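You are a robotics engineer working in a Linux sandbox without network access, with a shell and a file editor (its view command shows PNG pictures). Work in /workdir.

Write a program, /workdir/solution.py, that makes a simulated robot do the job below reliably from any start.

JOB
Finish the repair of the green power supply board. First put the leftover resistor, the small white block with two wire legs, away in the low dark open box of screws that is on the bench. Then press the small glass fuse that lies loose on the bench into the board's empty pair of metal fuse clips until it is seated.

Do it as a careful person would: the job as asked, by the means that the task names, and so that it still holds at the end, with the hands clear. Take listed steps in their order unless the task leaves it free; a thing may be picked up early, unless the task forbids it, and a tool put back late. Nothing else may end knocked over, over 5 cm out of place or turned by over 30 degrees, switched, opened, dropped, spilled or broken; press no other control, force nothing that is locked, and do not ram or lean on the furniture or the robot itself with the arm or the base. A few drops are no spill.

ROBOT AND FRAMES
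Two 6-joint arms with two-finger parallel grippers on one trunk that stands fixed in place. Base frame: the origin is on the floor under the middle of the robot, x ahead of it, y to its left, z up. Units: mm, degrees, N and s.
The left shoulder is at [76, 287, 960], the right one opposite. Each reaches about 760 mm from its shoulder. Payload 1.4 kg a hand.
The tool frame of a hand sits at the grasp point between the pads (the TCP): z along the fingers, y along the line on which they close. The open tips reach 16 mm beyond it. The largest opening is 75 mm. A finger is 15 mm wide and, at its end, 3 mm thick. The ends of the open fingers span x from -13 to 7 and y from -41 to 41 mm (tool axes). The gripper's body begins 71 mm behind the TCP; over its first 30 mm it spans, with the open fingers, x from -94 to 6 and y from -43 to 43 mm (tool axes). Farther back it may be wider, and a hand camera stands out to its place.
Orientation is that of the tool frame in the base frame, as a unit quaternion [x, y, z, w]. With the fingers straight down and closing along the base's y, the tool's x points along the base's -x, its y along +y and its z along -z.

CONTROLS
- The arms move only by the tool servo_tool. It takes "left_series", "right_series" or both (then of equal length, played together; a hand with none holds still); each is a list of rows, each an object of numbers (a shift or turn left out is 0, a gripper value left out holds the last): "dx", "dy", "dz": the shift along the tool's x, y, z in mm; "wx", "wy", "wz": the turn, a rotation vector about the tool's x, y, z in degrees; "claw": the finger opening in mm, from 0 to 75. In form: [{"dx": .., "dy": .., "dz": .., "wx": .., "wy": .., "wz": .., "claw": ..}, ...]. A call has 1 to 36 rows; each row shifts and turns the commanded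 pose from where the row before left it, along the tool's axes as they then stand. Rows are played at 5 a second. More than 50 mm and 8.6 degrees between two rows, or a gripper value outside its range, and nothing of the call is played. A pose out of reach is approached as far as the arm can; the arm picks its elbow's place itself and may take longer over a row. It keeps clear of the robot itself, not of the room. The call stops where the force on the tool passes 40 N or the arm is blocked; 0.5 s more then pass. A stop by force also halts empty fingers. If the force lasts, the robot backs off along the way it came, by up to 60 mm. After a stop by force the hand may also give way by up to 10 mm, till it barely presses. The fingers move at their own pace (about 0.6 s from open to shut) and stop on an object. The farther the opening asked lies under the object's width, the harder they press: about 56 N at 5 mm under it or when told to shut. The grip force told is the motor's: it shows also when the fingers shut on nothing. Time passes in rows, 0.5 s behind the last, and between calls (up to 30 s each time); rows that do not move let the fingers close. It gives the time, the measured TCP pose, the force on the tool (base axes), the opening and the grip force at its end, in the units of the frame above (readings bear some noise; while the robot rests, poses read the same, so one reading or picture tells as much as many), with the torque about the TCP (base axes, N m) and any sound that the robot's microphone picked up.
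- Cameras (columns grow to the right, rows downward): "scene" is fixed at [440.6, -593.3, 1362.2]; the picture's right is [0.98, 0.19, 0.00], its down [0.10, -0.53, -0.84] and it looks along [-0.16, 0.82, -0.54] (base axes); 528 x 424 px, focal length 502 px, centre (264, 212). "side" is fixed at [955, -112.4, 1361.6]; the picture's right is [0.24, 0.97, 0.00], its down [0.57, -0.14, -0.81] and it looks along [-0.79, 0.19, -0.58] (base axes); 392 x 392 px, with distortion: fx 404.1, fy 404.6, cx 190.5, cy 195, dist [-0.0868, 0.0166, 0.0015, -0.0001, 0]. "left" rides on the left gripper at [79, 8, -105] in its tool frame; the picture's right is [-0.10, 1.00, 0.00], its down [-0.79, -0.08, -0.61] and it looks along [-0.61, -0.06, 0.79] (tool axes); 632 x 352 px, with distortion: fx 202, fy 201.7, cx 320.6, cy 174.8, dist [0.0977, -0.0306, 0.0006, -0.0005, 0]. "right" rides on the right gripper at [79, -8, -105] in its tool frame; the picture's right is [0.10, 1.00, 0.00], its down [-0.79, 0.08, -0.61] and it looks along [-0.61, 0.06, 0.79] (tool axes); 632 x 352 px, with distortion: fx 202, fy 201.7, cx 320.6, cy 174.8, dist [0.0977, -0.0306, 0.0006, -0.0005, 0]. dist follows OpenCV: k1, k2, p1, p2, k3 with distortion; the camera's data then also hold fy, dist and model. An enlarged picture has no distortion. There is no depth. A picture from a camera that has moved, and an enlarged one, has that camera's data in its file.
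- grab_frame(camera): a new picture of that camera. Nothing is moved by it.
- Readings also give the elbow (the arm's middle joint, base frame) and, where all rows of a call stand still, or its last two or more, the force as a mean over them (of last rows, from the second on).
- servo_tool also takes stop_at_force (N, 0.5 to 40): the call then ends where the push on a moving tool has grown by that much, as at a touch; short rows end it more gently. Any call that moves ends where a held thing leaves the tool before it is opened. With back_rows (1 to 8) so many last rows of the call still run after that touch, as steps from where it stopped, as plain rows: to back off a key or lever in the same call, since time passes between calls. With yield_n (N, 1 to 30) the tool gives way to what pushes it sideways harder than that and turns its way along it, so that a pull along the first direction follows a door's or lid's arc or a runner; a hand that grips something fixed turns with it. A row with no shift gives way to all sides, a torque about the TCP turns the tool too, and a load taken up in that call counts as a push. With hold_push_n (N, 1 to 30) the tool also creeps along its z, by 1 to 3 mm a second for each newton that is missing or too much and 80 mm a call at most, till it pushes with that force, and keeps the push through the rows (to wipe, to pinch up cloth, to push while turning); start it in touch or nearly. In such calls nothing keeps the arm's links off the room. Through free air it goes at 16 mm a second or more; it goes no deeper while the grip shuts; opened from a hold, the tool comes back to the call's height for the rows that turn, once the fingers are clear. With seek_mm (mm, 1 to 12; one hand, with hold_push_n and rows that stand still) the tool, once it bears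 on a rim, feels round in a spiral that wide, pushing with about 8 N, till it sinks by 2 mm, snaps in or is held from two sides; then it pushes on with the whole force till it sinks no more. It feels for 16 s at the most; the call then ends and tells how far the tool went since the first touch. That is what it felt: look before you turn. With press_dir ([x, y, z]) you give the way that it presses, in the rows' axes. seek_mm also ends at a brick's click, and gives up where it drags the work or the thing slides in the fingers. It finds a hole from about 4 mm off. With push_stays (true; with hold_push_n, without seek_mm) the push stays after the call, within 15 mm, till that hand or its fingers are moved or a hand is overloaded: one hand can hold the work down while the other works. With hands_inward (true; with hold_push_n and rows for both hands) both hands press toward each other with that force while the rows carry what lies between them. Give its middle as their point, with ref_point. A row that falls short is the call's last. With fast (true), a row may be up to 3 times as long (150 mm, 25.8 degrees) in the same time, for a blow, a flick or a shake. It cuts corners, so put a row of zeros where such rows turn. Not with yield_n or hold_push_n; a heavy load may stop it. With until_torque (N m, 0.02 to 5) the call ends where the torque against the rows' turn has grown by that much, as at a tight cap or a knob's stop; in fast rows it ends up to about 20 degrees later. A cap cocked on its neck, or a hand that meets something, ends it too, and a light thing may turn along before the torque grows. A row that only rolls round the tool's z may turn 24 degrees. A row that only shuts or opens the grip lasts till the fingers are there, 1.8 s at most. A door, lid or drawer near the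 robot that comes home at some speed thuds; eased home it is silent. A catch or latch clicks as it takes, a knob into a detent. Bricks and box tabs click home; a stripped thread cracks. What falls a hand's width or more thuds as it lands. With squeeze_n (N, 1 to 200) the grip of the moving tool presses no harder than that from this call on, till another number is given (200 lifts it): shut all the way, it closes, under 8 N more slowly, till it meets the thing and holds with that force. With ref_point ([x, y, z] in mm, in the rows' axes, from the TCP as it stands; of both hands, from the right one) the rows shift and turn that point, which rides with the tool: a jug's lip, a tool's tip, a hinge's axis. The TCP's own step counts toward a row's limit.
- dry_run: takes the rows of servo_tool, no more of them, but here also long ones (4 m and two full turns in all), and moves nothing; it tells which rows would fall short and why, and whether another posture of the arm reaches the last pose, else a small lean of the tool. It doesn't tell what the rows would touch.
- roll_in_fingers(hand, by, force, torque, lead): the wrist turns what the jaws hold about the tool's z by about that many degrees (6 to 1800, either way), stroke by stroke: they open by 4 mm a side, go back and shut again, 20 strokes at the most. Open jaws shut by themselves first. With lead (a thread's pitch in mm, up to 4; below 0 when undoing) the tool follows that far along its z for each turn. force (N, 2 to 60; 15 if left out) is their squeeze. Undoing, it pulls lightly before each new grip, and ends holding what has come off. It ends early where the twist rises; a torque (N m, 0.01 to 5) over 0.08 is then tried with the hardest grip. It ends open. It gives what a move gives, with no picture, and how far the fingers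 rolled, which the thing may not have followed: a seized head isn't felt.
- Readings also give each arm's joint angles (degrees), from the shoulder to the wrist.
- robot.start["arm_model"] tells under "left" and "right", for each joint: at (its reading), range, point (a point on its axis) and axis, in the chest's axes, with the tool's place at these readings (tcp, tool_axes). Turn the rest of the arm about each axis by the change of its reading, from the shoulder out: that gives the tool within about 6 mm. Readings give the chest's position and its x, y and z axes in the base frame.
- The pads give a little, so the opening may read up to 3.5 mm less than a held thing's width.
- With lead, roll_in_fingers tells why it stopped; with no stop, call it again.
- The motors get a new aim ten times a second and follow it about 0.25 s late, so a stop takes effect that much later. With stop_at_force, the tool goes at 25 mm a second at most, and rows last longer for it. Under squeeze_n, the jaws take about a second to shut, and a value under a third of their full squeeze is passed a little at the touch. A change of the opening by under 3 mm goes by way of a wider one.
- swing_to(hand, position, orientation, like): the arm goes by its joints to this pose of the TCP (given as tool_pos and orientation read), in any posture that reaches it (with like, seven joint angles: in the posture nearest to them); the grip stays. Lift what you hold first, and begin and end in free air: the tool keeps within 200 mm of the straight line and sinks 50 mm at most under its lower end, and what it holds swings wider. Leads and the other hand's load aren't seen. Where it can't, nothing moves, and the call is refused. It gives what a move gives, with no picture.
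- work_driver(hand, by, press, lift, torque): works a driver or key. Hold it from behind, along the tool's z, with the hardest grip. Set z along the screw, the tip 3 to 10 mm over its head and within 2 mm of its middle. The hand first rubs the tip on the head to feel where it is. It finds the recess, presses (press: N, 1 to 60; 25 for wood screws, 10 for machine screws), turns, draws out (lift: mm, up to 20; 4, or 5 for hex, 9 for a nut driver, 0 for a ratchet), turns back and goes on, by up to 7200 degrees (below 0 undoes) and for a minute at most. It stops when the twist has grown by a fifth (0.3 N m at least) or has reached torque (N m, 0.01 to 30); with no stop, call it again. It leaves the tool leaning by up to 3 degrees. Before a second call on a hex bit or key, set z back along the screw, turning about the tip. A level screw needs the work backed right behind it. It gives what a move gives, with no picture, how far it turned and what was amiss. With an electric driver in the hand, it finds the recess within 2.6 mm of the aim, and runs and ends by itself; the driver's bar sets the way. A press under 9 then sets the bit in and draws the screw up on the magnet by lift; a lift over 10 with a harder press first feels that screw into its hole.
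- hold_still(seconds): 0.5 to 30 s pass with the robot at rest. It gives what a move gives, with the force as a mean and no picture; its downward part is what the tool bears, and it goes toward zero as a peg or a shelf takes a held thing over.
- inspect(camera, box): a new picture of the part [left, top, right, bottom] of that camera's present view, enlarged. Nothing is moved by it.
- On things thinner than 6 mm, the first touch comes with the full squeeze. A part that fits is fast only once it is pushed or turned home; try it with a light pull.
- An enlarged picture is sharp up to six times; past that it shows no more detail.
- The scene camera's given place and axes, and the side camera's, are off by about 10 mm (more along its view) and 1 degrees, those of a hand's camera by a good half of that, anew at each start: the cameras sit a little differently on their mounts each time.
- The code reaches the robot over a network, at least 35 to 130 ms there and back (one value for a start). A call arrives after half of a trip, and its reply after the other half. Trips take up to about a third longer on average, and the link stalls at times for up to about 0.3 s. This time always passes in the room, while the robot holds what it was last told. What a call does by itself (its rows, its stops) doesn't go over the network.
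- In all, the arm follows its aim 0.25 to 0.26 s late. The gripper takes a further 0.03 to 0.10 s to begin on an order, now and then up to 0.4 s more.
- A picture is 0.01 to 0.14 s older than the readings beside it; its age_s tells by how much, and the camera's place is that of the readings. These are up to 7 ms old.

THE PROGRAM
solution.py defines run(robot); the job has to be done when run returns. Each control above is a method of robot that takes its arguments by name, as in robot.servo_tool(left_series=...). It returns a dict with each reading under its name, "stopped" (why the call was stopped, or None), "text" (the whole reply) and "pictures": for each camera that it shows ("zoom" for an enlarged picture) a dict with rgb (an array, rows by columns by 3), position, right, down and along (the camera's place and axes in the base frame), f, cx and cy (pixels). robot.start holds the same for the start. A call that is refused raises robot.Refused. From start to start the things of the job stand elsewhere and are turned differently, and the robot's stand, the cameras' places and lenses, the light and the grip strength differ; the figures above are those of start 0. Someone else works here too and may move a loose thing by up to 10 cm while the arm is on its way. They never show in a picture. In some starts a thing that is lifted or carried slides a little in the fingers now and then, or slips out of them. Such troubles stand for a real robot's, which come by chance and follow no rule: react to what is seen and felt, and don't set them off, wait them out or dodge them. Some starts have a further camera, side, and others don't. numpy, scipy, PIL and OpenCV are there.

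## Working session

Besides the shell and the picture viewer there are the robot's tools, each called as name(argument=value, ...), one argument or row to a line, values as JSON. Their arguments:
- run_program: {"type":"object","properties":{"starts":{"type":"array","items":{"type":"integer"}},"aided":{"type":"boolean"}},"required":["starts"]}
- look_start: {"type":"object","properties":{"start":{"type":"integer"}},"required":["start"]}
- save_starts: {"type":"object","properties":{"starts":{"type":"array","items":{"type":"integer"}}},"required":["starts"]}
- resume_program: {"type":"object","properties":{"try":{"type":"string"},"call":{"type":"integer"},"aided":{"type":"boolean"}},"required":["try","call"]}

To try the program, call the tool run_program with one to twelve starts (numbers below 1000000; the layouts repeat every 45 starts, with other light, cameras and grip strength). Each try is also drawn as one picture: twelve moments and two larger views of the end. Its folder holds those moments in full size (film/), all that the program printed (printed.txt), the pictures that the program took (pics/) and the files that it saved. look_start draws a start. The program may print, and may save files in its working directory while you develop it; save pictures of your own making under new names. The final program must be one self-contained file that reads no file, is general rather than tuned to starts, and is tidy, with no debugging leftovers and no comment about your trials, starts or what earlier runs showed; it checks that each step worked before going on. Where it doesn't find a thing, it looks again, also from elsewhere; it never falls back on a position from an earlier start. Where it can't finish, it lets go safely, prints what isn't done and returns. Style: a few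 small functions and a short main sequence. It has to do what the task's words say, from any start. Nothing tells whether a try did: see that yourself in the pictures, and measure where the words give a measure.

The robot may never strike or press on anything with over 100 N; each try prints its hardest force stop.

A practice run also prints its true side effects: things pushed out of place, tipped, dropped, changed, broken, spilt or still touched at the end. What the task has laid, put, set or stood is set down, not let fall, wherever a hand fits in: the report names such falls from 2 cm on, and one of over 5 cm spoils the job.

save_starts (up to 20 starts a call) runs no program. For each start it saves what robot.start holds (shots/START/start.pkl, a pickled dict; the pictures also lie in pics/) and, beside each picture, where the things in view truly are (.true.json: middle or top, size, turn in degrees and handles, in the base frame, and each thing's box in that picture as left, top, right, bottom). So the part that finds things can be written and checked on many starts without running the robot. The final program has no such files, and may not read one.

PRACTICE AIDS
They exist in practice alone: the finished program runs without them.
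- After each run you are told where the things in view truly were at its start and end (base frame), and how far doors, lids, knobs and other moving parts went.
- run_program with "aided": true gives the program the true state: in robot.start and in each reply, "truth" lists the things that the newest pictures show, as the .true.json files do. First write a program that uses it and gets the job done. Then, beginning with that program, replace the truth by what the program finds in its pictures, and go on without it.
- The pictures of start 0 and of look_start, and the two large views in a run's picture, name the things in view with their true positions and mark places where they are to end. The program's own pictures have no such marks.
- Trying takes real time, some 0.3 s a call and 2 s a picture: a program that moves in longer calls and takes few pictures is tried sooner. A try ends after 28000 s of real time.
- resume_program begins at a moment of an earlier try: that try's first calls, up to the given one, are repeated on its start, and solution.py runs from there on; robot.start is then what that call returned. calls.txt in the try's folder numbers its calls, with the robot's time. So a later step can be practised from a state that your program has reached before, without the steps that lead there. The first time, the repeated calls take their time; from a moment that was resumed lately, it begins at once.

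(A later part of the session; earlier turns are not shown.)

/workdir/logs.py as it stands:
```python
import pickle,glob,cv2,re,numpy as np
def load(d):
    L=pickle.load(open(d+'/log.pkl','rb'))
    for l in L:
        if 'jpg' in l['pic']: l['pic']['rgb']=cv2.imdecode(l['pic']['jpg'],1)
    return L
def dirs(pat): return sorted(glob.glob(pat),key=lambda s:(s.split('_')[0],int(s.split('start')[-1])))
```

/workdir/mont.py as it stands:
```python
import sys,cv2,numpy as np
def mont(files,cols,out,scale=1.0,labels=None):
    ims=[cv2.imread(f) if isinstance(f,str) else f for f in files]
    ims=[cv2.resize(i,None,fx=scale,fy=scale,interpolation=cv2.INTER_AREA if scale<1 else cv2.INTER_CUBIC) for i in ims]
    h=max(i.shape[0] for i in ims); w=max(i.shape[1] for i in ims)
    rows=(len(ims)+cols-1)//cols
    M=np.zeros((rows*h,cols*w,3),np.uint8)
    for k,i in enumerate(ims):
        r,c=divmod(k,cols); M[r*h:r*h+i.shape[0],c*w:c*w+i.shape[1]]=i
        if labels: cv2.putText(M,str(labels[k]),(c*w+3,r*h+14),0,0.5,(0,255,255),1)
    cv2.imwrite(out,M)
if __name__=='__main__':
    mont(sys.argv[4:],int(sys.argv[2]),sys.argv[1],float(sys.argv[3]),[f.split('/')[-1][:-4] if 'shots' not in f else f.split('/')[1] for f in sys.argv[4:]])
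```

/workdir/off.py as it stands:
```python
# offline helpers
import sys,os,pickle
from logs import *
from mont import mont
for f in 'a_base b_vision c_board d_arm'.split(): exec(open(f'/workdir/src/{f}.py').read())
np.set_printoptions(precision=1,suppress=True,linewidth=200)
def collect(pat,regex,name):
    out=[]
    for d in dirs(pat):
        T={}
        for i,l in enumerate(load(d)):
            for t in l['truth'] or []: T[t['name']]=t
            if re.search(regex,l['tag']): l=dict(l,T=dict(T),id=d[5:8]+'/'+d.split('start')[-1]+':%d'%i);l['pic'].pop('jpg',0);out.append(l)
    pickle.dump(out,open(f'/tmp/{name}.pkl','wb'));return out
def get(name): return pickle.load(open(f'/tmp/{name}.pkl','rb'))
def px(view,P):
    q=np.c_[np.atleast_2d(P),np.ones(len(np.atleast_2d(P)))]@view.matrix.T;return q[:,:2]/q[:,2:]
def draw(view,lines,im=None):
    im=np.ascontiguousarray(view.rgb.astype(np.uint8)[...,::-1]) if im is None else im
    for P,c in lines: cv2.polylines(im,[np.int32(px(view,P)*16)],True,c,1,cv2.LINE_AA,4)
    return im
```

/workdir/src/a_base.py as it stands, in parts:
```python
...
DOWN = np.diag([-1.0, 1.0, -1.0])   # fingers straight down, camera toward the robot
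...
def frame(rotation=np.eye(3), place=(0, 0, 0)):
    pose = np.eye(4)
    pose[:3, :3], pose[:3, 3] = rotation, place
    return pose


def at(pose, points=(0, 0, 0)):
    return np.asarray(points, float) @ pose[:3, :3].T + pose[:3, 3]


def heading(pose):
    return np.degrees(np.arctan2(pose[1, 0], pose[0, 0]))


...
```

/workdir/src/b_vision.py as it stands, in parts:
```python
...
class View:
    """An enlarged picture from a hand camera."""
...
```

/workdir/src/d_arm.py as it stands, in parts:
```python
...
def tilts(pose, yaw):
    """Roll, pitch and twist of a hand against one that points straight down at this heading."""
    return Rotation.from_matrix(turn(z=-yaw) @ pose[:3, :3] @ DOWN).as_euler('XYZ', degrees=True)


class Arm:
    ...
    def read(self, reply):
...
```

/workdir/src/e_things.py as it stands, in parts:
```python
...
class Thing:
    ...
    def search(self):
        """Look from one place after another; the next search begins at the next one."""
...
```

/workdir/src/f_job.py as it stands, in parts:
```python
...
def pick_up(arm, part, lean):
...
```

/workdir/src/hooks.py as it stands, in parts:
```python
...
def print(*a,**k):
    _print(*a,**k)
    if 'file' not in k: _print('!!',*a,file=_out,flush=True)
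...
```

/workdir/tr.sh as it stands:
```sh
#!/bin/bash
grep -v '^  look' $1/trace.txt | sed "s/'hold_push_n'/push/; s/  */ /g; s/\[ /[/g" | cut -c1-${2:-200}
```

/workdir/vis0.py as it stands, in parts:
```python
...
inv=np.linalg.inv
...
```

run_program(
  starts=[1,6,7,10,11,12,25,34],
  aided=true,
)

```text
start 1: the program ran to its end; ended at 203 s after 388 calls; force stops 0; side effects: none; picture: runs/027_start1/film.png
truly, at the start (base frame, mm): power resistor middle [424.0, 61.0, 784.0], turned 142.0 degrees; box of wood screws middle [579.0, 188.0, 806.0], turned -82.0 degrees; power supply board middle [587.0, -22.0, 813.0], turned 55.0 degrees; glass fuse middle [490.0, -180.0, 783.0], turned -90.0 degrees; fan rotor middle [582.0, -18.0, 797.0], turned to -0.0 degrees (shut 0.0, open 360.0)
truly, at the end (base frame, mm): power resistor middle [585.0, 180.0, 787.0], turned 99.0 degrees; box of wood screws middle [579.0, 188.0, 806.0], turned -82.0 degrees; power supply board middle [586.0, -23.0, 813.0], turned 54.0 degrees; fan rotor middle [581.0, -20.0, 797.0], turned to 0.7 degrees (shut 0.0, open 360.0); glass fuse middle [634.0, -32.0, 819.0], turned -120.0 degrees; board wire middle [685.0, 19.0, 789.0]; board wire middle [681.0, 27.0, 790.0]; right bench drawer middle [581.0, -375.0, 666.0], slid to 0.0 (shut 0.0, open 300.0); air gun hose middle [777.0, -106.0, 811.0]
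truly, parts that move: fan rotor turns from 0 (shut) to 360 (open) degrees: -0 at the start, -0 to 0.7 on the way, 0.7 at the end; left bench drawer slides from 0 (shut) to 300 (open) mm: 0 at the start, 0 to 0 on the way, 0 at the end; air heat knob turns from 0 (shut) to 270 (open) degrees: 0 at the start, 0 to 0 on the way, 0 at the end; air flow knob turns from 0 (shut) to 270 (open) degrees: 135 at the start, 135 to 135 on the way, 135 at the end; iron heat knob turns from 0 (shut) to 270 (open) degrees: 0 at the start, 0 to 0 on the way, 0 at the end; air switch turns from -12 (shut) to 12 (open) degrees: -12 at the start, -12 to -12 on the way, -12 at the end; iron switch turns from -12 (shut) to 12 (open) degrees: -12 at the start, -12 to -12 on the way, -12 at the end; right bench drawer slides from 0 (shut) to 300 (open) mm: 0 at the start, 0 to 0 on the way, 0 at the end
seat_fuse: the fuse did not snap in
seat_fuse: the fuse is not to be seen
seat_fuse: the fuse is not to be seen
seat_fuse: the fuse is not to be seen
seat_fuse: the fuse is not to be seen
Not done: the fuse is not to be seen

start 6: the program ran to its end; ended at 68 s after 111 calls; force stops 0; side effects: none; picture: runs/027_start6/film.png
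truly, at the start (base frame, mm): power resistor middle [314.0, 213.0, 784.0], turned -25.0 degrees; box of wood screws middle [474.0, 270.0, 806.0], turned 81.0 degrees; power supply board middle [478.0, 40.0, 813.0], turned 163.0 degrees; board wire middle [401.0, 114.0, 792.0]; board wire middle [408.0, 121.0, 792.0]; fan rotor middle [477.0, 34.0, 797.0], turned to -0.0 degrees (shut 0.0, open 360.0); left bench drawer middle [481.0, 335.0, 666.0], slid to 0.0 (shut 0.0, open 300.0)
truly, at the end (base frame, mm): power resistor middle [314.0, 213.0, 784.0], turned -25.0 degrees; box of wood screws middle [474.0, 270.0, 806.0], turned 81.0 degrees; power supply board middle [478.0, 40.0, 813.0], turned 163.0 degrees; board wire middle [408.0, 121.0, 792.0]; board wire middle [401.0, 114.0, 792.0]; fan rotor middle [477.0, 34.0, 797.0], turned to -0.0 degrees (shut 0.0, open 360.0); left bench drawer middle [481.0, 335.0, 666.0], slid to 0.0 (shut 0.0, open 300.0); red test lead middle [699.0, 344.0, 783.0]; right bench drawer middle [481.0, -375.0, 666.0], slid to 0.0 (shut 0.0, open 300.0); black test lead middle [686.0, 442.0, 782.0]
truly, parts that move: fan rotor turns from 0 (shut) to 360 (open) degrees: -0 at the start, -0 to -0 on the way, -0 at the end; left bench drawer slides from 0 (shut) to 300 (open) mm: 0 at the start, 0 to 0 on the way, 0 at the end; right bench drawer slides from 0 (shut) to 300 (open) mm: 0 at the start, 0 to 0 on the way, 0 at the end; range dial turns from 0 (shut) to 324 (open) degrees: 252 at the start, 252 to 252 on the way, 252 at the end; air heat knob turns from 0 (shut) to 270 (open) degrees: 0 at the start, 0 to 0 on the way, 0 at the end; air flow knob turns from 0 (shut) to 270 (open) degrees: 135 at the start,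 135 to 135 on the way, 135 at the end; iron switch turns from -12 (shut) to 12 (open) degrees: -12 at the start, -12 to -12 on the way, -12 at the end; iron heat knob turns from 0 (shut) to 270 (open) degrees: 0 at the start, 0 to 0 on the way, 0 at the end
put_away_resistor: the resistor is not where it was
put_away_resistor: the resistor is not where it was
put_away_resistor: the resistor is not where it was
put_away_resistor: the resistor is not where it was
put_away_resistor: the resistor is not where it was
Not done: the resistor is not where it was

start 7: the program ran to its end; ended at 213 s after 389 calls; force stops 0; side effects: none; picture: runs/027_start7/film.png
truly, at the start (base frame, mm): power resistor middle [325.0, 159.0, 784.0], turned -170.0 degrees; box of wood screws middle [365.0, 267.0, 806.0], turned 169.0 degrees; power supply board middle [475.0, -9.0, 813.0], turned 112.0 degrees; fan rotor middle [469.0, -11.0, 797.0], turned to -0.0 degrees (shut 0.0, open 360.0); board wire middle [485.0, 97.0, 792.0]; board wire middle [494.0, 96.0, 792.0]; left bench drawer middle [481.0, 335.0, 666.0], slid to 0.0 (shut 0.0, open 300.0)
truly, at the end (base frame, mm): power resistor middle [366.0, 266.0, 787.0], turned 170.0 degrees; box of wood screws middle [365.0, 267.0, 806.0], turned 169.0 degrees; power supply board middle [475.0, -9.0, 813.0], turned 112.0 degrees; fan rotor middle [469.0, -11.0, 797.0], turned to -0.0 degrees (shut 0.0, open 360.0); board wire middle [485.0, 97.0, 792.0]; board wire middle [494.0, 96.0, 792.0]; air gun hose middle [677.0, -106.0, 811.0]; iron cord middle [702.0, -211.0, 788.0]; right bench drawer middle [481.0, -375.0, 666.0], slid to 0.0 (shut 0.0, open 300.0); left bench drawer middle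 [481.0, 335.0, 666.0], slid to 0.0 (shut 0.0, open 300.0); charging plug middle [669.0, -398.0, 784.0], turned -165.0 degrees
truly, parts that move: fan rotor turns from 0 (shut) to 360 (open) degrees: -0 at the start, -0 to -0 on the way, -0 at the end; left bench drawer slides from 0 (shut) to 300 (open) mm: 0 at the start, 0 to 0 on the way, 0 at the end; right bench drawer slides from 0 (shut) to 300 (open) mm: 0 at the start, 0 to 0 on the way, 0 at the end; range dial turns from 0 (shut) to 324 (open) degrees: 252 at the start, 252 to 252 on the way, 252 at the end; air heat knob turns from 0 (shut) to 270 (open) degrees: 0 at the start, 0 to 0 on the way, 0 at the end; air flow knob turns from 0 (shut) to 270 (open) degrees: 135 at the start, 135 to 135 on the way, 135 at the end; air switch turns from -12 (shut) to 12 (open) degrees: -12 at the start, -12 to -12 on the way, -12 at the end; iron switch turns from -12 (shut) to 12 (open) degrees: -12 at the start, -12 to -12 on the way, -12 at the end
seat_fuse: the fuse did not snap in
seat_fuse: the fuse is not to be seen
seat_fuse: the fuse is not where it was
seat_fuse: the fuse is not to be seen
seat_fuse: the fuse is not to be seen
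Not done: the fuse is not to be seen

start 10: the program ran to its end; ended at 206 s after 355 calls; force stops 0; side effects: none; picture: runs/027_start10/film.png
truly, at the start (base frame, mm): power resistor middle [462.0, 145.0, 784.0], turned 10.0 degrees; box of wood screws middle [573.0, 282.0, 806.0], turned 155.0 degrees; power supply board middle [464.0, 2.0, 813.0], turned -128.0 degrees; glass fuse middle [440.0, -130.0, 783.0], turned -90.0 degrees; right bench drawer middle [531.0, -325.0, 666.0], slid to 0.0 (shut 0.0, open 300.0); board wire middle [367.0, -43.0, 792.0]; board wire middle [363.0, -35.0, 792.0]; fan rotor middle [468.0, -2.0, 797.0], turned to 0.0 degrees (shut 0.0, open 360.0); charging plug middle [719.0, -348.0, 784.0], turned -165.0 degrees; mobile phone middle [740.0, -425.0, 784.0], turned -165.0 degrees; iron cord middle [752.0, -161.0, 788.0]; air gun hose middle [727.0, -56.0, 811.0]
truly, at the end (base frame, mm): power resistor middle [579.0, 280.0, 787.0], turned -23.0 degrees; box of wood screws middle [573.0, 282.0, 806.0], turned 155.0 degrees; power supply board middle [464.0, 2.0, 813.0], turned -128.0 degrees; glass fuse middle [421.0, 18.0, 819.0], turned -127.0 degrees; fan rotor middle [468.0, -2.0, 797.0], turned to -0.0 degrees (shut 0.0, open 360.0); board wire middle [363.0, -35.0, 792.0]; board wire middle [367.0, -43.0, 792.0]; air gun hose middle [727.0, -56.0, 811.0]; air heat knob middle [816.0, 86.0, 848.0], turned to 0.0 degrees (shut 0.0, open 270.0); air flow knob middle [834.0, 39.0, 848.0], turned to 135.0 degrees (shut 0.0, open 270.0); air switch middle [836.0, 61.0, 809.0], turned to -12.0 degrees (shut -12.0, open 12.0); left bench drawer middle [531.0, 385.0, 666.0], slid to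 0.0 (shut 0.0, open 300.0); iron switch middle [850.0, 24.0, 809.0], turned to -12.0 degrees (shut -12.0, open 12.0); iron heat knob middle [851.0, -7.0, 848.0], turned to 0.0 degrees (shut 0.0, open 270.0); iron cord middle [752.0, -161.0, 788.0]; red test lead middle [749.0, 394.0, 783.0]
truly, parts that move: right bench drawer slides from 0 (shut) to 300 (open) mm: 0 at the start, 0 to 0 on the way, 0 at the end; fan rotor turns from 0 (shut) to 360 (open) degrees: 0 at the start, 0 to 0 on the way, -0 at the end; left bench drawer slides from 0 (shut) to 300 (open) mm: 0 at the start, 0 to 0 on the way, 0 at the end; air heat knob turns from 0 (shut) to 270 (open) degrees: 0 at the start, 0 to 0 on the way, 0 at the end; air flow knob turns from 0 (shut) to 270 (open) degrees: 135 at the start, 135 to 135 on the way, 135 at the end; air switch turns from -12 (shut) to 12 (open) degrees: -12 at the start, -12 to -12 on the way, -12 at the end; iron switch turns from -12 (shut) to 12 (open) degrees: -12 at the start, -12 to -12 on the way, -12 at the end; iron heat knob turns from 0 (shut) to 270 (open) degrees: 0 at the start, 0 to 0 on the way, 0 at the end
seat_fuse: something is in the way of the hand
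seat_fuse: the fuse is not to be seen
seat_fuse: the fuse is not where it was
seat_fuse: the fuse is not where it was
seat_fuse: the fuse is not where it was
Not done: the fuse is not where it was

start 11: the program ran to its end; ended at 237 s after 393 calls; force stops 0; side effects: none; picture: runs/027_start11/film.png
truly, at the start (base frame, mm): power resistor middle [373.0, 214.0, 784.0], turned -70.0 degrees; box of wood screws middle [443.0, 247.0, 806.0], turned -90.0 degrees; power supply board middle [371.0, 5.0, 813.0], turned -54.0 degrees; board wire middle [378.0, -102.0, 792.0]; board wire middle [387.0, -100.0, 792.0]; fan rotor middle [376.0, 9.0, 797.0], turned to -0.0 degrees (shut 0.0, open 360.0); glass fuse middle [390.0, -180.0, 783.0], turned -90.0 degrees; left bench drawer middle [481.0, 335.0, 666.0], slid to 0.0 (shut 0.0, open 300.0)
truly, at the end (base frame, mm): power resistor middle [437.0, 243.0, 787.0], turned -89.0 degrees; box of wood screws middle [443.0, 247.0, 806.0], turned -90.0 degrees; power supply board middle [371.0, 5.0, 813.0], turned -54.0 degrees; board wire middle [377.0, -102.0, 792.0]; board wire middle [387.0, -101.0, 792.0]; glass fuse middle [343.0, -31.0, 819.0], turned -54.0 degrees; fan rotor middle [376.0, 8.0, 797.0], turned to 0.0 degrees (shut 0.0, open 360.0); air gun hose middle [677.0, -106.0, 811.0]; iron cord middle [702.0, -211.0, 788.0]; right bench drawer middle [481.0, -375.0, 666.0], slid to 0.0 (shut 0.0, open 300.0); charging plug middle [669.0, -398.0, 784.0], turned -165.0 degrees; left bench drawer middle [481.0, 335.0, 666.0], slid to 0.0 (shut 0.0, open 300.0)
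truly, parts that move: fan rotor turns from 0 (shut) to 360 (open) degrees: -0 at the start, -0 to -0 on the way, 0 at the end; left bench drawer slides from 0 (shut) to 300 (open) mm: 0 at the start, 0 to 0 on the way, 0 at the end; right bench drawer slides from 0 (shut) to 300 (open) mm: 0 at the start, 0 to 0 on the way, 0 at the end; range dial turns from 0 (shut) to 324 (open) degrees: 252 at the start, 252 to 252 on the way, 252 at the end; air heat knob turns from 0 (shut) to 270 (open) degrees: 0 at the start, 0 to 0 on the way, 0 at the end; air flow knob turns from 0 (shut) to 270 (open) degrees: 135 at the start, 135 to 135 on the way, 135 at the end; air switch turns from -12 (shut) to 12 (open) degrees: -12 at the start, -12 to -12 on the way, -12 at the end; alcohol spray bottle trigger turns from 0 (shut) to 20 (open) degrees: -0 at the start, -0 to -0 on the way, -0 at the end
seat_fuse: something is in the way of the hand
seat_fuse: the fuse did not snap in
seat_fuse: the fuse is not to be seen
seat_fuse: the fuse is not to be seen
seat_fuse: the fuse is not to be seen
Not done: the fuse is not to be seen

start 12: the program ran to its end; ended at 71 s after 79 calls; force stops 0; side effects: none; picture: runs/027_start12/film.png
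truly, at the start (base frame, mm): power resistor middle [365.0, 96.0, 784.0], turned 71.0 degrees; box of wood screws middle [532.0, 143.0, 806.0], turned 13.0 degrees; power supply board middle [532.0, -33.0, 813.0], turned 95.0 degrees; fan rotor middle [526.0, -34.0, 797.0], turned to -0.0 degrees (shut 0.0, open 360.0); board wire middle [572.0, 65.0, 792.0]; board wire middle [581.0, 62.0, 792.0]
truly, at the end (base frame, mm): power resistor middle [539.0, 144.0, 787.0], turned -168.0 degrees; box of wood screws middle [532.0, 143.0, 806.0], turned 13.0 degrees; power supply board middle [532.0, -33.0, 813.0], turned 95.0 degrees; right bench drawer middle [531.0, -375.0, 666.0], slid to 0.0 (shut 0.0, open 300.0); glass fuse middle [440.0, -180.0, 783.0], turned -90.0 degrees; charging plug middle [719.0, -398.0, 784.0], turned -165.0 degrees; mobile phone middle [740.0, -475.0, 784.0], turned -165.0 degrees; paint brush middle [730.0, -645.0, 787.0], turned -2.0 degrees; left bench drawer middle [531.0, 335.0, 666.0], slid to 0.0 (shut 0.0, open 300.0)
truly, parts that move: fan rotor turns from 0 (shut) to 360 (open) degrees: -0 at the start, -0 to -0 on the way, -0 at the end; right bench drawer slides from 0 (shut) to 300 (open) mm: 0 at the start, 0 to 0 on the way, 0 at the end; left bench drawer slides from 0 (shut) to 300 (open) mm: 0 at the start, 0 to 0 on the way, 0 at the end; air heat knob turns from 0 (shut) to 270 (open) degrees: 0 at the start, 0 to 0 on the way, 0 at the end; air flow knob turns from 0 (shut) to 270 (open) degrees: 135 at the start, 135 to 135 on the way, 135 at the end; iron heat knob turns from 0 (shut) to 270 (open) degrees: 0 at the start, 0 to 0 on the way, 0 at the end; air switch turns from -12 (shut) to 12 (open)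 degrees: -12 at the start, -12 to -12 on the way, -12 at the end; iron switch turns from -12 (shut) to 12 (open) degrees: -12 at the start, -12 to -12 on the way, -12 at the end
Not done: the fingertips are not to be seen

start 25: the program ran to its end; ended at 252 s after 445 calls; force stops 0; side effects: none; picture: runs/027_start25/film.png
truly, at the start (base frame, mm): power resistor middle [389.0, -21.0, 784.0], turned -53.0 degrees; box of wood screws middle [492.0, 240.0, 806.0], turned 57.0 degrees; power supply board middle [556.0, -58.0, 813.0], turned 92.0 degrees; fan rotor middle [550.0, -58.0, 797.0], turned to 0.0 degrees (shut 0.0, open 360.0); board wire middle [603.0, 38.0, 792.0]; board wire middle [611.0, 34.0, 792.0]
truly, at the end (base frame, mm): power resistor middle [492.0, 242.0, 787.0], turned 57.0 degrees; box of wood screws middle [492.0, 240.0, 806.0], turned 57.0 degrees; power supply board middle [556.0, -58.0, 813.0], turned 92.0 degrees; fan rotor middle [550.0, -58.0, 797.0], turned to -0.0 degrees (shut 0.0, open 360.0); glass fuse middle [599.0, -38.0, 819.0], turned -94.0 degrees; board wire middle [603.0, 38.0, 792.0]; board wire middle [611.0, 34.0, 792.0]; air gun hose middle [727.0, -156.0, 811.0]; iron cord middle [752.0, -261.0, 788.0]; right bench drawer middle [531.0, -425.0, 666.0], slid to 0.0 (shut 0.0, open 300.0)
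truly, parts that move: fan rotor turns from 0 (shut) to 360 (open) degrees: 0 at the start, 0 to 0 on the way, -0 at the end; right bench drawer slides from 0 (shut) to 300 (open) mm: 0 at the start, 0 to 0 on the way, 0 at the end; left bench drawer slides from 0 (shut) to 300 (open) mm: 0 at the start, 0 to 0 on the way, 0 at the end; air heat knob turns from 0 (shut) to 270 (open) degrees: 0 at the start, 0 to 0 on the way, 0 at the end; alcohol spray bottle trigger turns from 0 (shut) to 20 (open) degrees: -0 at the start, -0 to -0 on the way, -0 at the end
put_away_resistor: the resistor is not where it was
put_away_resistor: the resistor is not where it was
put_away_resistor: the resistor is not where it was
seat_fuse: the fuse did not snap in
seat_fuse: the fuse is not to be seen
seat_fuse: the fuse is not to be seen
seat_fuse: the fuse is not to be seen
seat_fuse: the fuse is not to be seen
Not done: the fuse is not to be seen

start 34: the program ran to its end; ended at 244 s after 368 calls; force stops 0; side effects: none; picture: runs/027_start34/film.png
truly, at the start (base frame, mm): power resistor middle [455.0, 166.0, 784.0], turned -60.0 degrees; box of wood screws middle [507.0, 322.0, 806.0], turned -167.0 degrees; power supply board middle [518.0, 6.0, 813.0], turned 107.0 degrees; fan rotor middle [512.0, 4.0, 797.0], turned to -0.0 degrees (shut 0.0, open 360.0); board wire middle [536.0, 111.0, 792.0]; board wire middle [546.0, 110.0, 792.0]
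truly, at the end (base frame, mm): power resistor middle [510.0, 321.0, 787.0], turned 14.0 degrees; box of wood screws middle [507.0, 322.0, 806.0], turned -167.0 degrees; power supply board middle [518.0, 6.0, 813.0], turned 107.0 degrees; fan rotor middle [512.0, 4.0, 797.0], turned to 0.1 degrees (shut 0.0, open 360.0); board wire middle [537.0, 111.0, 792.0]; board wire middle [546.0, 110.0, 792.0]; right bench drawer middle [581.0, -325.0, 666.0], slid to 0.0 (shut 0.0, open 300.0)
truly, parts that move: fan rotor turns from 0 (shut) to 360 (open) degrees: -0 at the start, -0 to 0.1 on the way, 0.1 at the end; left bench drawer slides from 0 (shut) to 300 (open) mm: 0 at the start, 0 to 0 on the way, 0 at the end; air heat knob turns from 0 (shut) to 270 (open) degrees: 0 at the start, 0 to 0 on the way, 0 at the end; air flow knob turns from 0 (shut) to 270 (open) degrees: 135 at the start, 135 to 135 on the way, 135 at the end; air switch turns from -12 (shut) to 12 (open) degrees: -12 at the start, -12 to -12 on the way, -12 at the end; right bench drawer slides from 0 (shut) to 300 (open) mm: 0 at the start, 0 to 0 on the way, 0 at the end; alcohol spray bottle trigger turns from 0 (shut) to 20 (open) degrees: -0 at the start, -0 to -0 on the way, -0 at the end
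put_away_resistor: the box is not where it was
seat_fuse: the board is not where it was
seat_fuse: something is in the way of the hand
seat_fuse: the board is not where it was
seat_fuse: the fuse is not to be seen
seat_fuse: the fuse is not to be seen
Not done: the fuse is not to be seen
```

```bash
cd /workdir; cat > fz.py <<'E'
import pickle,sys,glob
from logs import dirs
for d in dirs(sys.argv[1]):
    try: L=pickle.load(open(d+'/log.pkl','rb'))
    except Exception as e: continue
    last=None;o='== '+d[5:]
    for i,l in enumerate(L):
        t=[t for t in l['truth'] if 'fuse' in t['name']]
        if t and l['cam']=='right':
            t=t[0];k=t['tilt']
            if last is None or abs(k-last)>3: o+=' | #%d %s z%d t%d'%(i,l['tag'].split('.')[-2 if '.' in l['tag'] and 'track' in l['tag'] else -1][:10],t['centre'][2],t['tilt']);last=k
    print(o)
E
python fz.py 'runs/027_*'; for s in 1 7; do echo == $s; ./tr.sh runs/027_start$s 190 | grep -B9 -A1 "lay_in_clips.grip" | cut -c1-175;  ./tr.sh runs/027_start$s 190 | grep -B4 -A3 "press_home.press" | cut -c1-175; done
```

```text
== 027_start1 | #35 calibrate_ z783 t0 | #54 measure_he z811 t5 | #55 lay_in_cli z903 t17 | #74 press_home z819 t11 | #85 press_home z819 t45
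== 027_start6
== 027_start7 | #44 search_r z783 t0 | #62 measure_he z809 t83 | #63 lay_in_cli z904 t102 | #77 press_home z819 t90
== 027_start10 | #35 calibrate_ z783 t0 | #68 lower z853 t4 | #85 press_home z819 t0
== 027_start11 | #32 calibrate_ z783 t0 | #51 measure_he z811 t150 | #52 lay_in_cli z901 t140 | #77 search_r z979 t145 | #78 search_r z964 t138 | #79 search_r z979 t146 | #81 lay_in_cli z893 t142 | #101 press_home z819 t135
== 027_start12
== 027_start25 | #75 search_r z783 t0 | #94 measure_he z809 t8 | #95 lay_in_cli z900 t25 | #111 press_home z819 t0 | #119 press_home z819 t46
== 027_start34 | #46 search_r z783 t0 | #75 lay_in_cli z892 t17 | #76 search_r z957 t10 | #78 search_r z968 t19 | #102 search_r z954 t11 | #104 lay_in_cli z920 t22 | #105 lay_in_cli z866 t18 | #118 press_home z819 t0 | #124 press_home z819 t45
== 1
 #69 BOARD 12 [628.7 -35.5 811.4] yaw 52.2 tip [-5.2 -0.5 13.1] tilts [-4.6 -40.6 -0.1] fuse [1.3 -0.1 17.9] [1.2 16.3]
t102.4 r lay_in_clips.lower.shift d [-0.5 -0.6 -3. ] got [0.1 -0.9 -2.5] tip [626.8 -41. 822.1] F [-4.8 -2.1 1.4] w 4.2 
 #70 BOARD 11 [629. -35.4 811.5] yaw 52.2 tip [-5.4 -0.5 10.9] tilts [-4.6 -40.5 -0. ] fuse [1.2 -0.1 15.7] [1.3 16.2]
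t103.3 r lay_in_clips.lower.shift d [-0.5 -0.5 -3. ] got [0.7 -0.6 -1.1] tip [627.5 -40.7 821.3] F [6.8 1.9 1.7] w 4.2 
 #71 BOARD 10 [628.9 -35.8 811.3] yaw 52.1 tip [-4.6 -1. 9.8] tilts [-4.7 -40.7 -0.1] fuse [1.9 -0.6 14.6] [1.3 16.4]
t104.1 r lay_in_clips.lower.shift d [-1. -0.7 -3. ] got [0.5 -0.4 -3. ] tip [628. -40.6 818.1] F [6.6 2. 1.5] w 4.2 
 #72 BOARD 9 [629.3 -35.9 811.8] yaw 52.2 tip [-3.9 -1.2 6.5] tilts [-4.9 -41.1 -0.1] fuse [2.6 -0.8 11.4] [1.3 16.8]
t105.0 r lay_in_clips.lower.shift d [-1.3 -1. -3. ] got [1.2 1.2 -3.9] tip [629.7 -38.5 814.5] F [9.8 3.9 1.2] w 4.2 
 #73 BOARD 9 [629.8 -36.7 811.7] yaw 52.1 tip [-0.8 -0.5 3. ] tilts [-5.1 -41.9 0.1] fuse [5.6 -0.1 7.9] [1.6 17.5]
t106.5 r seat_fuse.lay_in_clips.grip d [0. 0. 0.] got [-0.2 -0.8 -0.4] tip [629.8 -38.6 814.3] F [5.4 3.1 1.5] w 13.2 
t107.5 r lay_in_clips.lift.shift d [0. 0. 25.] got [-7.2 -3.8 6.2] tip [621.9 -42.7 820.3] F [-7.7 -1.7 -2.7] w 13.2 
t117.1 r press_home.lower.shift d [-0.1 0.6 -3. ] got [0.4 -0.5 -1.6] tip [628.2 -38.2 824.1] F [-1.9 -1.1 1.3] w 0.0 
 #83 BOARD 11 [626.8 -36.4 811.6] yaw 51.1 tip [0.3 -1.2 12.9] tilts [-4.1 -40.9 1.2]
t118.0 r press_home.lower.shift d [-0.7 0.3 -3. ] got [-0.9 -0.7 -3.7] tip [627.7 -38. 820.6] F [-0.9 0.4 2. ] w 0.0 
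 #84 BOARD 12 [626.8 -36.7 811.7] yaw 51.1 tip [0.1 -0.5 9.5] tilts [-4. -40.9 1.2]
t120.7 r seat_fuse.press_home.press d [0. 0. 0.] got [2.9 2. -3.3] tip [630.9 -34.9 817.9] F [10. 3.1 5.4] w 0.0 {push: 3} 
t123.2 r seat_fuse.press_home.press d [0. 0. 0.] got [9.8 6.2 -5.3] tip [641.5 -28.2 813. ] F [-2.1 -1.5 4.3] w 0.0 {push: 8} 
t124.2 r press_home.lift.shift d [0. 0. 40.] got [-11.4 -5.8 11. ] tip [629. -34.7 823.5] F [-0.4 -0.6 -0.5] w 0.0 
t125.1 r press_home.lift.shift d [0. 0. 29.4] got [-0.5 -0.3 23. ] tip [628.4 -35. 846.5] F [-4.1 -1.2 -0.6] w 0.0 
t126.0 r press_home.lift.shift d [0. 0. 8.] got [0.2 0.6 9. ] tip [628.6 -34.4 855.5] F [6. 1.4 0.5] w 0.0 
== 7
 #72 BOARD 20 [511.4 25.9 818. ] yaw 112.7 tip [-1.4 -0.8 22.8] tilts [-6.6 -25.6 0.4] fuse [0.2 -0.4 25.7] [1.1 6.1]
t105.8 r lay_in_clips.lower.shift d [-0.2 -0.2 -4.4] got [-0.5 -0.4 -7.6] tip [511.6 24. 833.1] F [7.4 4. 1. ] w 4.2 
 #73 BOARD 19 [511.4 26.1 818.8] yaw 112.6 tip [-1.5 -0.2 14.7] tilts [-6.4 -25.6 0.5] fuse [0.1 0.1 17.7] [1.2 6.1]
t106.8 r lay_in_clips.lower.shift d [0.1 -0. -3. ] got [0.4 -0.4 -1.8] tip [512.2 24.2 831.6] F [-1.6 -0.8 -0.3] w 4.2 
 #74 BOARD 20 [511.4 25.8 818.1] yaw 112.6 tip [-1.4 -1.1 13.6] tilts [-6.6 -25.6 0.6] fuse [0.3 -0.7 16.5] [1.3 6.1]
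t107.7 r lay_in_clips.lower.shift d [-0.3 -0.3 -3. ] got [-0.8 -1.2 -4.9] tip [511.7 23.4 826.7] F [7.7 4.7 0. ] w 4.2 
 #75 BOARD 17 [511.3 25.6 818.5] yaw 112.6 tip [-1.5 0.1 8. ] tilts [-6.3 -25.6 0.6] fuse [0.1 0.4 11. ] [1.2 6.1]
t108.6 r lay_in_clips.lower.shift d [0.3 0. -3. ] got [0.2 -0.7 -3.4] tip [511.9 23.3 823.1] F [5.5 3.5 0.5] w 4.2 
 #76 BOARD 16 [511.1 25.5 818.5] yaw 112.6 tip [-1.5 -0.1 4.6] tilts [-6.3 -25.6 0.6] fuse [0.1 0.3 7.6] [1.2 6.1]
t110.9 r seat_fuse.lay_in_clips.grip d [0. 0. 0.] got [-0.3 -0.2 -0.2] tip [511.4 23.8 822.9] F [0.1 0.1 -0.2] w 13.2 
t112.3 r lay_in_clips.lift.shift d [0. 0. 25.] got [1.3 0.6 29.7] tip [512.8 24.6 852.7] F [7.2 4.6 1. ] w 13.2 
t118.7 r press_home.lower.shift d [0.2 0.5 -3. ] got [1.9 -0.3 0.2] tip [512.1 25.5 833.2] F [4.3 2.8 1.1] w 0.0 
 #83 BOARD 21 [511.3 25.9 818. ] yaw 112.6 tip [-0.2 -1.5 15.1] tilts [-6.6 -26. 0.8]
t119.6 r press_home.lower.shift d [-0.9 -0.2 -3. ] got [-2.6 -0.2 -6.4] tip [509.7 25.7 826.7] F [5.1 3.4 1.8] w 0.0 
 #84 BOARD 18 [510.4 27.4 818.1] yaw 112.7 tip [-0.6 0.1 8.6] tilts [-6.2 -25.9 0.8]
t122.3 r seat_fuse.press_home.press d [0. 0. 0.] got [0.3 -0.8 -1.8] tip [510.8 26. 824.9] F [4. 2. 4.7] w 0.0 {push: 3} 
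t124.8 r seat_fuse.press_home.press d [0. 0. 0.] got [-0.1 1.4 -1.7] tip [510.8 27.6 823.2] F [3.2 1.7 5.7] w 0.0 {push: 8} 
t125.8 r press_home.lift.shift d [0. 0. 40.] got [1. -0.4 19.9] tip [511.8 27.2 843.1] F [2.5 0.4 0.3] w 0.0 
t126.6 r press_home.lift.shift d [0. 0. 20.1] got [-0.1 0.9 21.6] tip [511.7 28.1 864.7] F [-5.8 -3.5 -2. ] w 0.0 
 #85 BOARD 21 [511.1 27. 818.1] yaw 112.7 tip [1.2 -2.6 46.8] tilts [-7.6 -26.5 0.5]
```

```bash
cd /workdir; cat > pk.py <<'E'
exec(open('off.py').read())
for d in dirs(sys.argv[1]):
    L=pickle.load(open(d+'/log.pkl','rb'))
    I=[i for i,l in enumerate(L) if l['tag'].startswith('seat_fuse.measure_held')]
    if not I: continue
    i=I[0];a,b,c=L[i-1],L[i],L[i+1]
    f=lambda l:[(t['centre'],t['tilt']) for t in l['truth'] if 'fuse' in t['name']]
    yaw=heading(a['pose']@frame(DOWN))
    g=[l for l in open(d+'/trace.txt') if 'seat_fuse.pick_up.grip' in l][:2]
    ft=a['fits'][-1]
    print(d[5:],'yaw %.0f'%yaw,'tilts',tilts(a['pose'],yaw),'seen',at(inv(a['pose'])@ft[3]),'%.2f'%ft[4],'w',a['w'],b['w'],f(a),f(b),[re.search(r'got (\[.*?\]).*F (\[.*?\])',x).groups() for x in g][0])
E
python pk.py 'runs/02[017]_*' | sed 's/  */ /g; s/\.0,/,/g'; for s in 25 34; do echo == $s; grep -E "press_home|BOARD" runs/027_start$s/trace.txt | sed 's/  */ /g; s/\[(.*\(( *.\? *fuse\)/\1/' | awk '/press_home/{p=1} p' | cut -c1-170 | grep -v "look.*track" | tail -14; done
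```

```text
020_start0 yaw 88 tilts [ 2.9 -18.1 0.9] seen [ 1.5 2.9 18.3] 0.41 w 19.9 4.2 [([440, -180, 783.0], 0)] [([439, -183, 808.0], 9)] ('[ 6.8 1.3 -0.3]', '[-1.5 0.3 4.8]')
020_start3 yaw 89 tilts [ -1.2 -22. -0.5] seen [12.4 -1.4 0.7] 0.38 w 20.0 4.2 [([440, -130, 783.0], 0)] [([434, -130, 811.0], 0)] ('[-5.8 0.2 -0.3]', '[-4.1 -1.4 5.6]')
021_start1 yaw 87 tilts [ 0.4 -36.4 0.2] seen [ 2.8 3.1 16.1] 0.35 w 20.0 4.2 [([490, -180, 783.0], 0)] [([487, -179, 809.0], 44)] ('[ 3.3 0. -0.7]', '[-4.4 0.1 4.4]')
021_start2 yaw 90 tilts [ -1.2 -21.3 -0.4] seen [ 6.5 -1.3 11. ] 0.33 w 20.0 4.1 [([389, -130, 783.0], 0)] [([382, -131, 809.0], 44)] ('[-6.8 -0.4 -0.6]', '[-0.4 -1.6 7.4]')
021_start4 yaw 87 tilts [ 6.8 -18.2 2.1] seen [ 5.3 1. 11.8] 0.42 w 19.9 4.4 [([390, -230, 783.0], 0)] [([388, -231, 809.0], 24)] ('[ 4.6 0.2 -0.4]', '[ 2.1 -0.2 4.6]')
021_start5 yaw 87 tilts [ -0.2 -19.5 -0.1] seen [ 8.9 -0.5 7.1] 0.42 w 20.2 4.2 [([440, -130, 783.0], 0)] [([435, -132, 806.0], 3)] ('[-2. 0. -0.2]', '[-2.5 -1.4 5.8]')
021_start8 yaw 91 tilts [ -0.1 -22.8 -0. ] seen [-3.8 -1.8 26.1] 0.35 w 19.8 4.2 [([490, -130, 783.0], 0)] [([486, -135, 804.0], 4)] ('[ 5.4 1.2 -0.3]', '[1.5 0.6 4.7]')
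021_start9 yaw 92 tilts [ -0.5 -20.2 -0.2] seen [ 7.2 -1.5 10.2] 0.38 w 20.0 4.2 [([490, -180, 783.0], 0)] [([481, -181, 807.0], 1)] ('[-6.4 -1.1 -0.6]', '[ 0.3 -0.3 6.5]')
027_start1 yaw 87 tilts [ -0.3 -24. -0.1] seen [ 3.3 0.5 13. ] 0.36 w 17.0 4.2 [([490, -180, 783.0], 0)] [([483, -181, 811.0], 5)] ('[-3.5 -1.2 -0.1]', '[-0.3 -0.2 5.7]')
027_start7 yaw 90 tilts [ 8.4 -18.6 2.7] seen [-1. 2.1 23.4] 0.40 w 16.8 4.2 [([390, -180, 783.0], 0)] [([388, -182, 809.0], 83)] ('[ 2.8 0. -0.5]', '[1.4 0.4 5.3]')
027_start10 yaw 90 tilts [ -0. -19.8 -0. ] seen [ 2.7 -0.3 16.8] 0.37 w 16.8 4.2 [([440, -130, 783.0], 0)] [([437, -133, 808.0], 3)] ('[4.9 0.6 0.1]', '[-1.3 0. 5. ]')
027_start11 yaw 93 tilts [ 5.1 -17.8 1.6] seen [ 6.7 0.5 10.4] 0.43 w 16.9 4.2 [([390, -180, 783.0], 0)] [([387, -182, 811.0], 150)] ('[ 4.7 1.1 -0.3]', '[3.1 0.3 4.8]')
027_start25 yaw 86 tilts [ -0.3 -23.8 -0.1] seen [ 8.6 -0.3 7.4] 0.34 w 17.1 4.1 [([440, -230, 783.0], 0)] [([434, -230, 809.0], 8)] ('[-5.4 -0.5 -0.3]', '[ 0.1 -0.5 7.2]')
027_start34 yaw 91 tilts [ -0.1 -23.9 -0. ] seen [ 6. -0.2 11.8] 0.36 w 16.8 4.2 [([490, -130, 783.0], 0)] [([487, -132, 808.0], 3)] ('[ 4.6 0.7 -0.5]', '[-3. -0.3 4.3]')
== 25
t160.4 r press_home.lower.shift d [-0.1 1. -3. ] got [-0.1 0.3 -2.5] tip [597.7 -43.9 831.4] F [7.3 2.2 0. ] w 0.0 
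 #117 BOARD 10 [596.7 -41.3 819.5] yaw 88.6 tip [-1.3 -1.1 12.6] tilts [-10.1 -38.1 0.7]
t161.3 r press_home.lower.shift d [-0.7 0.8 -3. ] got [-1.2 -1. -5.1] tip [596.9 -44.1 826.9] F [7.8 2.3 0.5] w 0.0 
 #118 BOARD 7 [596.8 -41.5 819.6] yaw 88.6 tip [-1.5 -0.2 8. ] tilts [-10.1 -38.1 0.6]
t164.0 r seat_fuse.press_home.press d [0. 0. 0.] got [ 0.6 1.7 -1.8] tip [598.1 -41.5 825.8] F [6.5 1.3 1.6] w 0.0 {'hold_push_n': 3} 
t166.6 r seat_fuse.press_home.press d [0. 0. 0.] got [ 3.1 0.3 -5. ] tip [601.4 -40.9 821. ] F [3.8 0.2 6.2] w 0.0 {'hold_push_n': 8} 
t167.5 r press_home.lift.shift d [ 0. 0. 40.] got [-1.5 -0.6 23.9] tip [599.8 -41.6 844.8] F [-14.4 -3.7 -1.3] w 0.0 
t168.3 r press_home.lift.shift d [ 0. 0. 16.2] got [ 0.5 1.6 15.9] tip [600.4 -40. 860.7] F [-9.7 -3.7 -0.8] w 0.0 
 #119 BOARD 17 [595.2 -40. 818.7] yaw 88.9 tip [ 2.4 -4.1 42.7] tilts [-11.8 -39.4 0.1]
 look 120 seat_fuse.press_home_r [595.2 -40. 818.7] 6 (' fuse', [599.0, -38.0, 819.0], -94.0, 46)]
 #122 BOARD 19 [607.1 -43.1 819.7] yaw 87.4 tip [-89. 150.6 145.6] tilts [ -7.7 0.2 -86.8]
 #166 BOARD 20 [586.6 -41.8 807.6] yaw 87.6 tip [125.1 212.4 149.3] tilts [-15.8 -6. -89. ]
 #210 BOARD 18 [612.6 -53.2 818.5] yaw 87.1 tip [-153.3 225.1 156.4] tilts [ 0.2 1.8 -87.3]
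 #256 BOARD 21 [597. -35.9 817.9] yaw 87.8 tip [ 48.1 149. 148.1] tilts [-17.4 -2.7 -88.1]
== 34
t183.1 r press_home.lower.shift d [-0.3 0.6 -3. ] got [ 0.3 0.2 -3.2] tip [557.1 42.9 836.3] F [ 8.4 4.2 -0.1] w 0.0 
 #122 BOARD 14 [556.1 43.9 823.6] yaw 107.4 tip [-0.4 -0.7 13. ] tilts [-12. -34.5 0.5]
t184.1 r press_home.lower.shift d [-0.5 0.1 -3. ] got [ 0.7 -0.1 -3.3] tip [557. 43.2 833.3] F [12.9 5.9 -1.3] w 0.0 
 #123 BOARD 14 [556. 43.6 823.6] yaw 107.4 tip [ 0.3 -0.9 9.5] tilts [-12. -34.6 0.6]
t186.9 r seat_fuse.press_home.press d [0. 0. 0.] got [ 2.3 1.5 -6.2] tip [559.1 45.5 827. ] F [5.1 1.6 4.4] w 0.0 {'hold_push_n': 3} 
t189.5 r seat_fuse.press_home.press d [0. 0. 0.] got [ 0.2 -0.2 -1.4] tip [559.3 45.6 825.7] F [2.9 0.1 6.1] w 0.0 {'hold_push_n': 8} 
t190.5 r press_home.lift.shift d [ 0. 0. 40.] got [ 0.4 -0.4 16.4] tip [559.5 45. 842. ] F [-12.9 -6.6 -1.1] w 0.0 
t191.3 r press_home.lift.shift d [ 0. 0. 23.7] got [ 3.8 3.5 32.9] tip [563.8 48.7 875. ] F [-7.1 -4.4 -0.3] w 0.0 
 #124 BOARD 0 [556. 43.6 823.6] yaw 107.4 tip [ 3.8 -9.4 48.4] tilts [-14.3 -35.3 0.3]
 #126 BOARD 0 [ 514. -109. 815.] yaw 0.0 tip [-132.9 -89.3 155.4] tilts [ 0.5 -1. 0.7]
 #129 BOARD 26 [562.5 42.9 826.5] yaw 107.2 tip [-43.4 199.3 156.1] tilts [ 2.9 -0.9 72.5]
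 #173 BOARD 0 [519. -83. 815.] yaw 0.0 tip [-64.5 100.9 159.5] tilts [ 8.1 -18.8 1. ]
 #175 BOARD 0 [ 516. -105. 815.] yaw 0.0 tip [-73. -34.3 147.4] tilts [-0.3 -6.7 -0.6]
 #176 BOARD 18 [563.6 40.8 825. ] yaw 107.2 tip [-135.7 161.4 146.3] tilts [ 3.4 -2.5 72.3]
```

```bash
cd /workdir; cat > fv.py <<'E'
exec(open('off.py').read())
ims=[]
for d,tag in [('027_start10','measure_held'),('027_start7','measure_held'),('027_start11','measure_held'),('021_start2','measure_held'),('027_start10','press_home_r'),('027_start7','press_home_r'),('027_start11','press_home_r'),('021_start2','press_home_r')]:
    L=load('runs/'+d);l=[l for l in L if tag in l['tag']][0]
    v=View(l['pic'],l['camera']);c=px(v,l['point']+(np.array([0,0,4.6]) if 'press' in tag else 0))[0].astype(int)
    im=cv2.getRectSubPix(l['pic']['rgb'],(130,170),tuple(map(float,c)))
    im=cv2.resize(im,None,fx=3,fy=3,interpolation=cv2.INTER_CUBIC)[...,::-1].copy()
    cv2.putText(im,d[9:]+' t%d'%[t['tilt'] for t in l['truth'] if 'fuse' in t['name']][0],(5,20),0,.7,(0,0,255),2);ims.append(im)
cv2.imwrite('v/a.png',np.vstack([np.hstack(ims[:4]),np.hstack(ims[4:])]))
E
python fv.py
```

```text
(no output)
```

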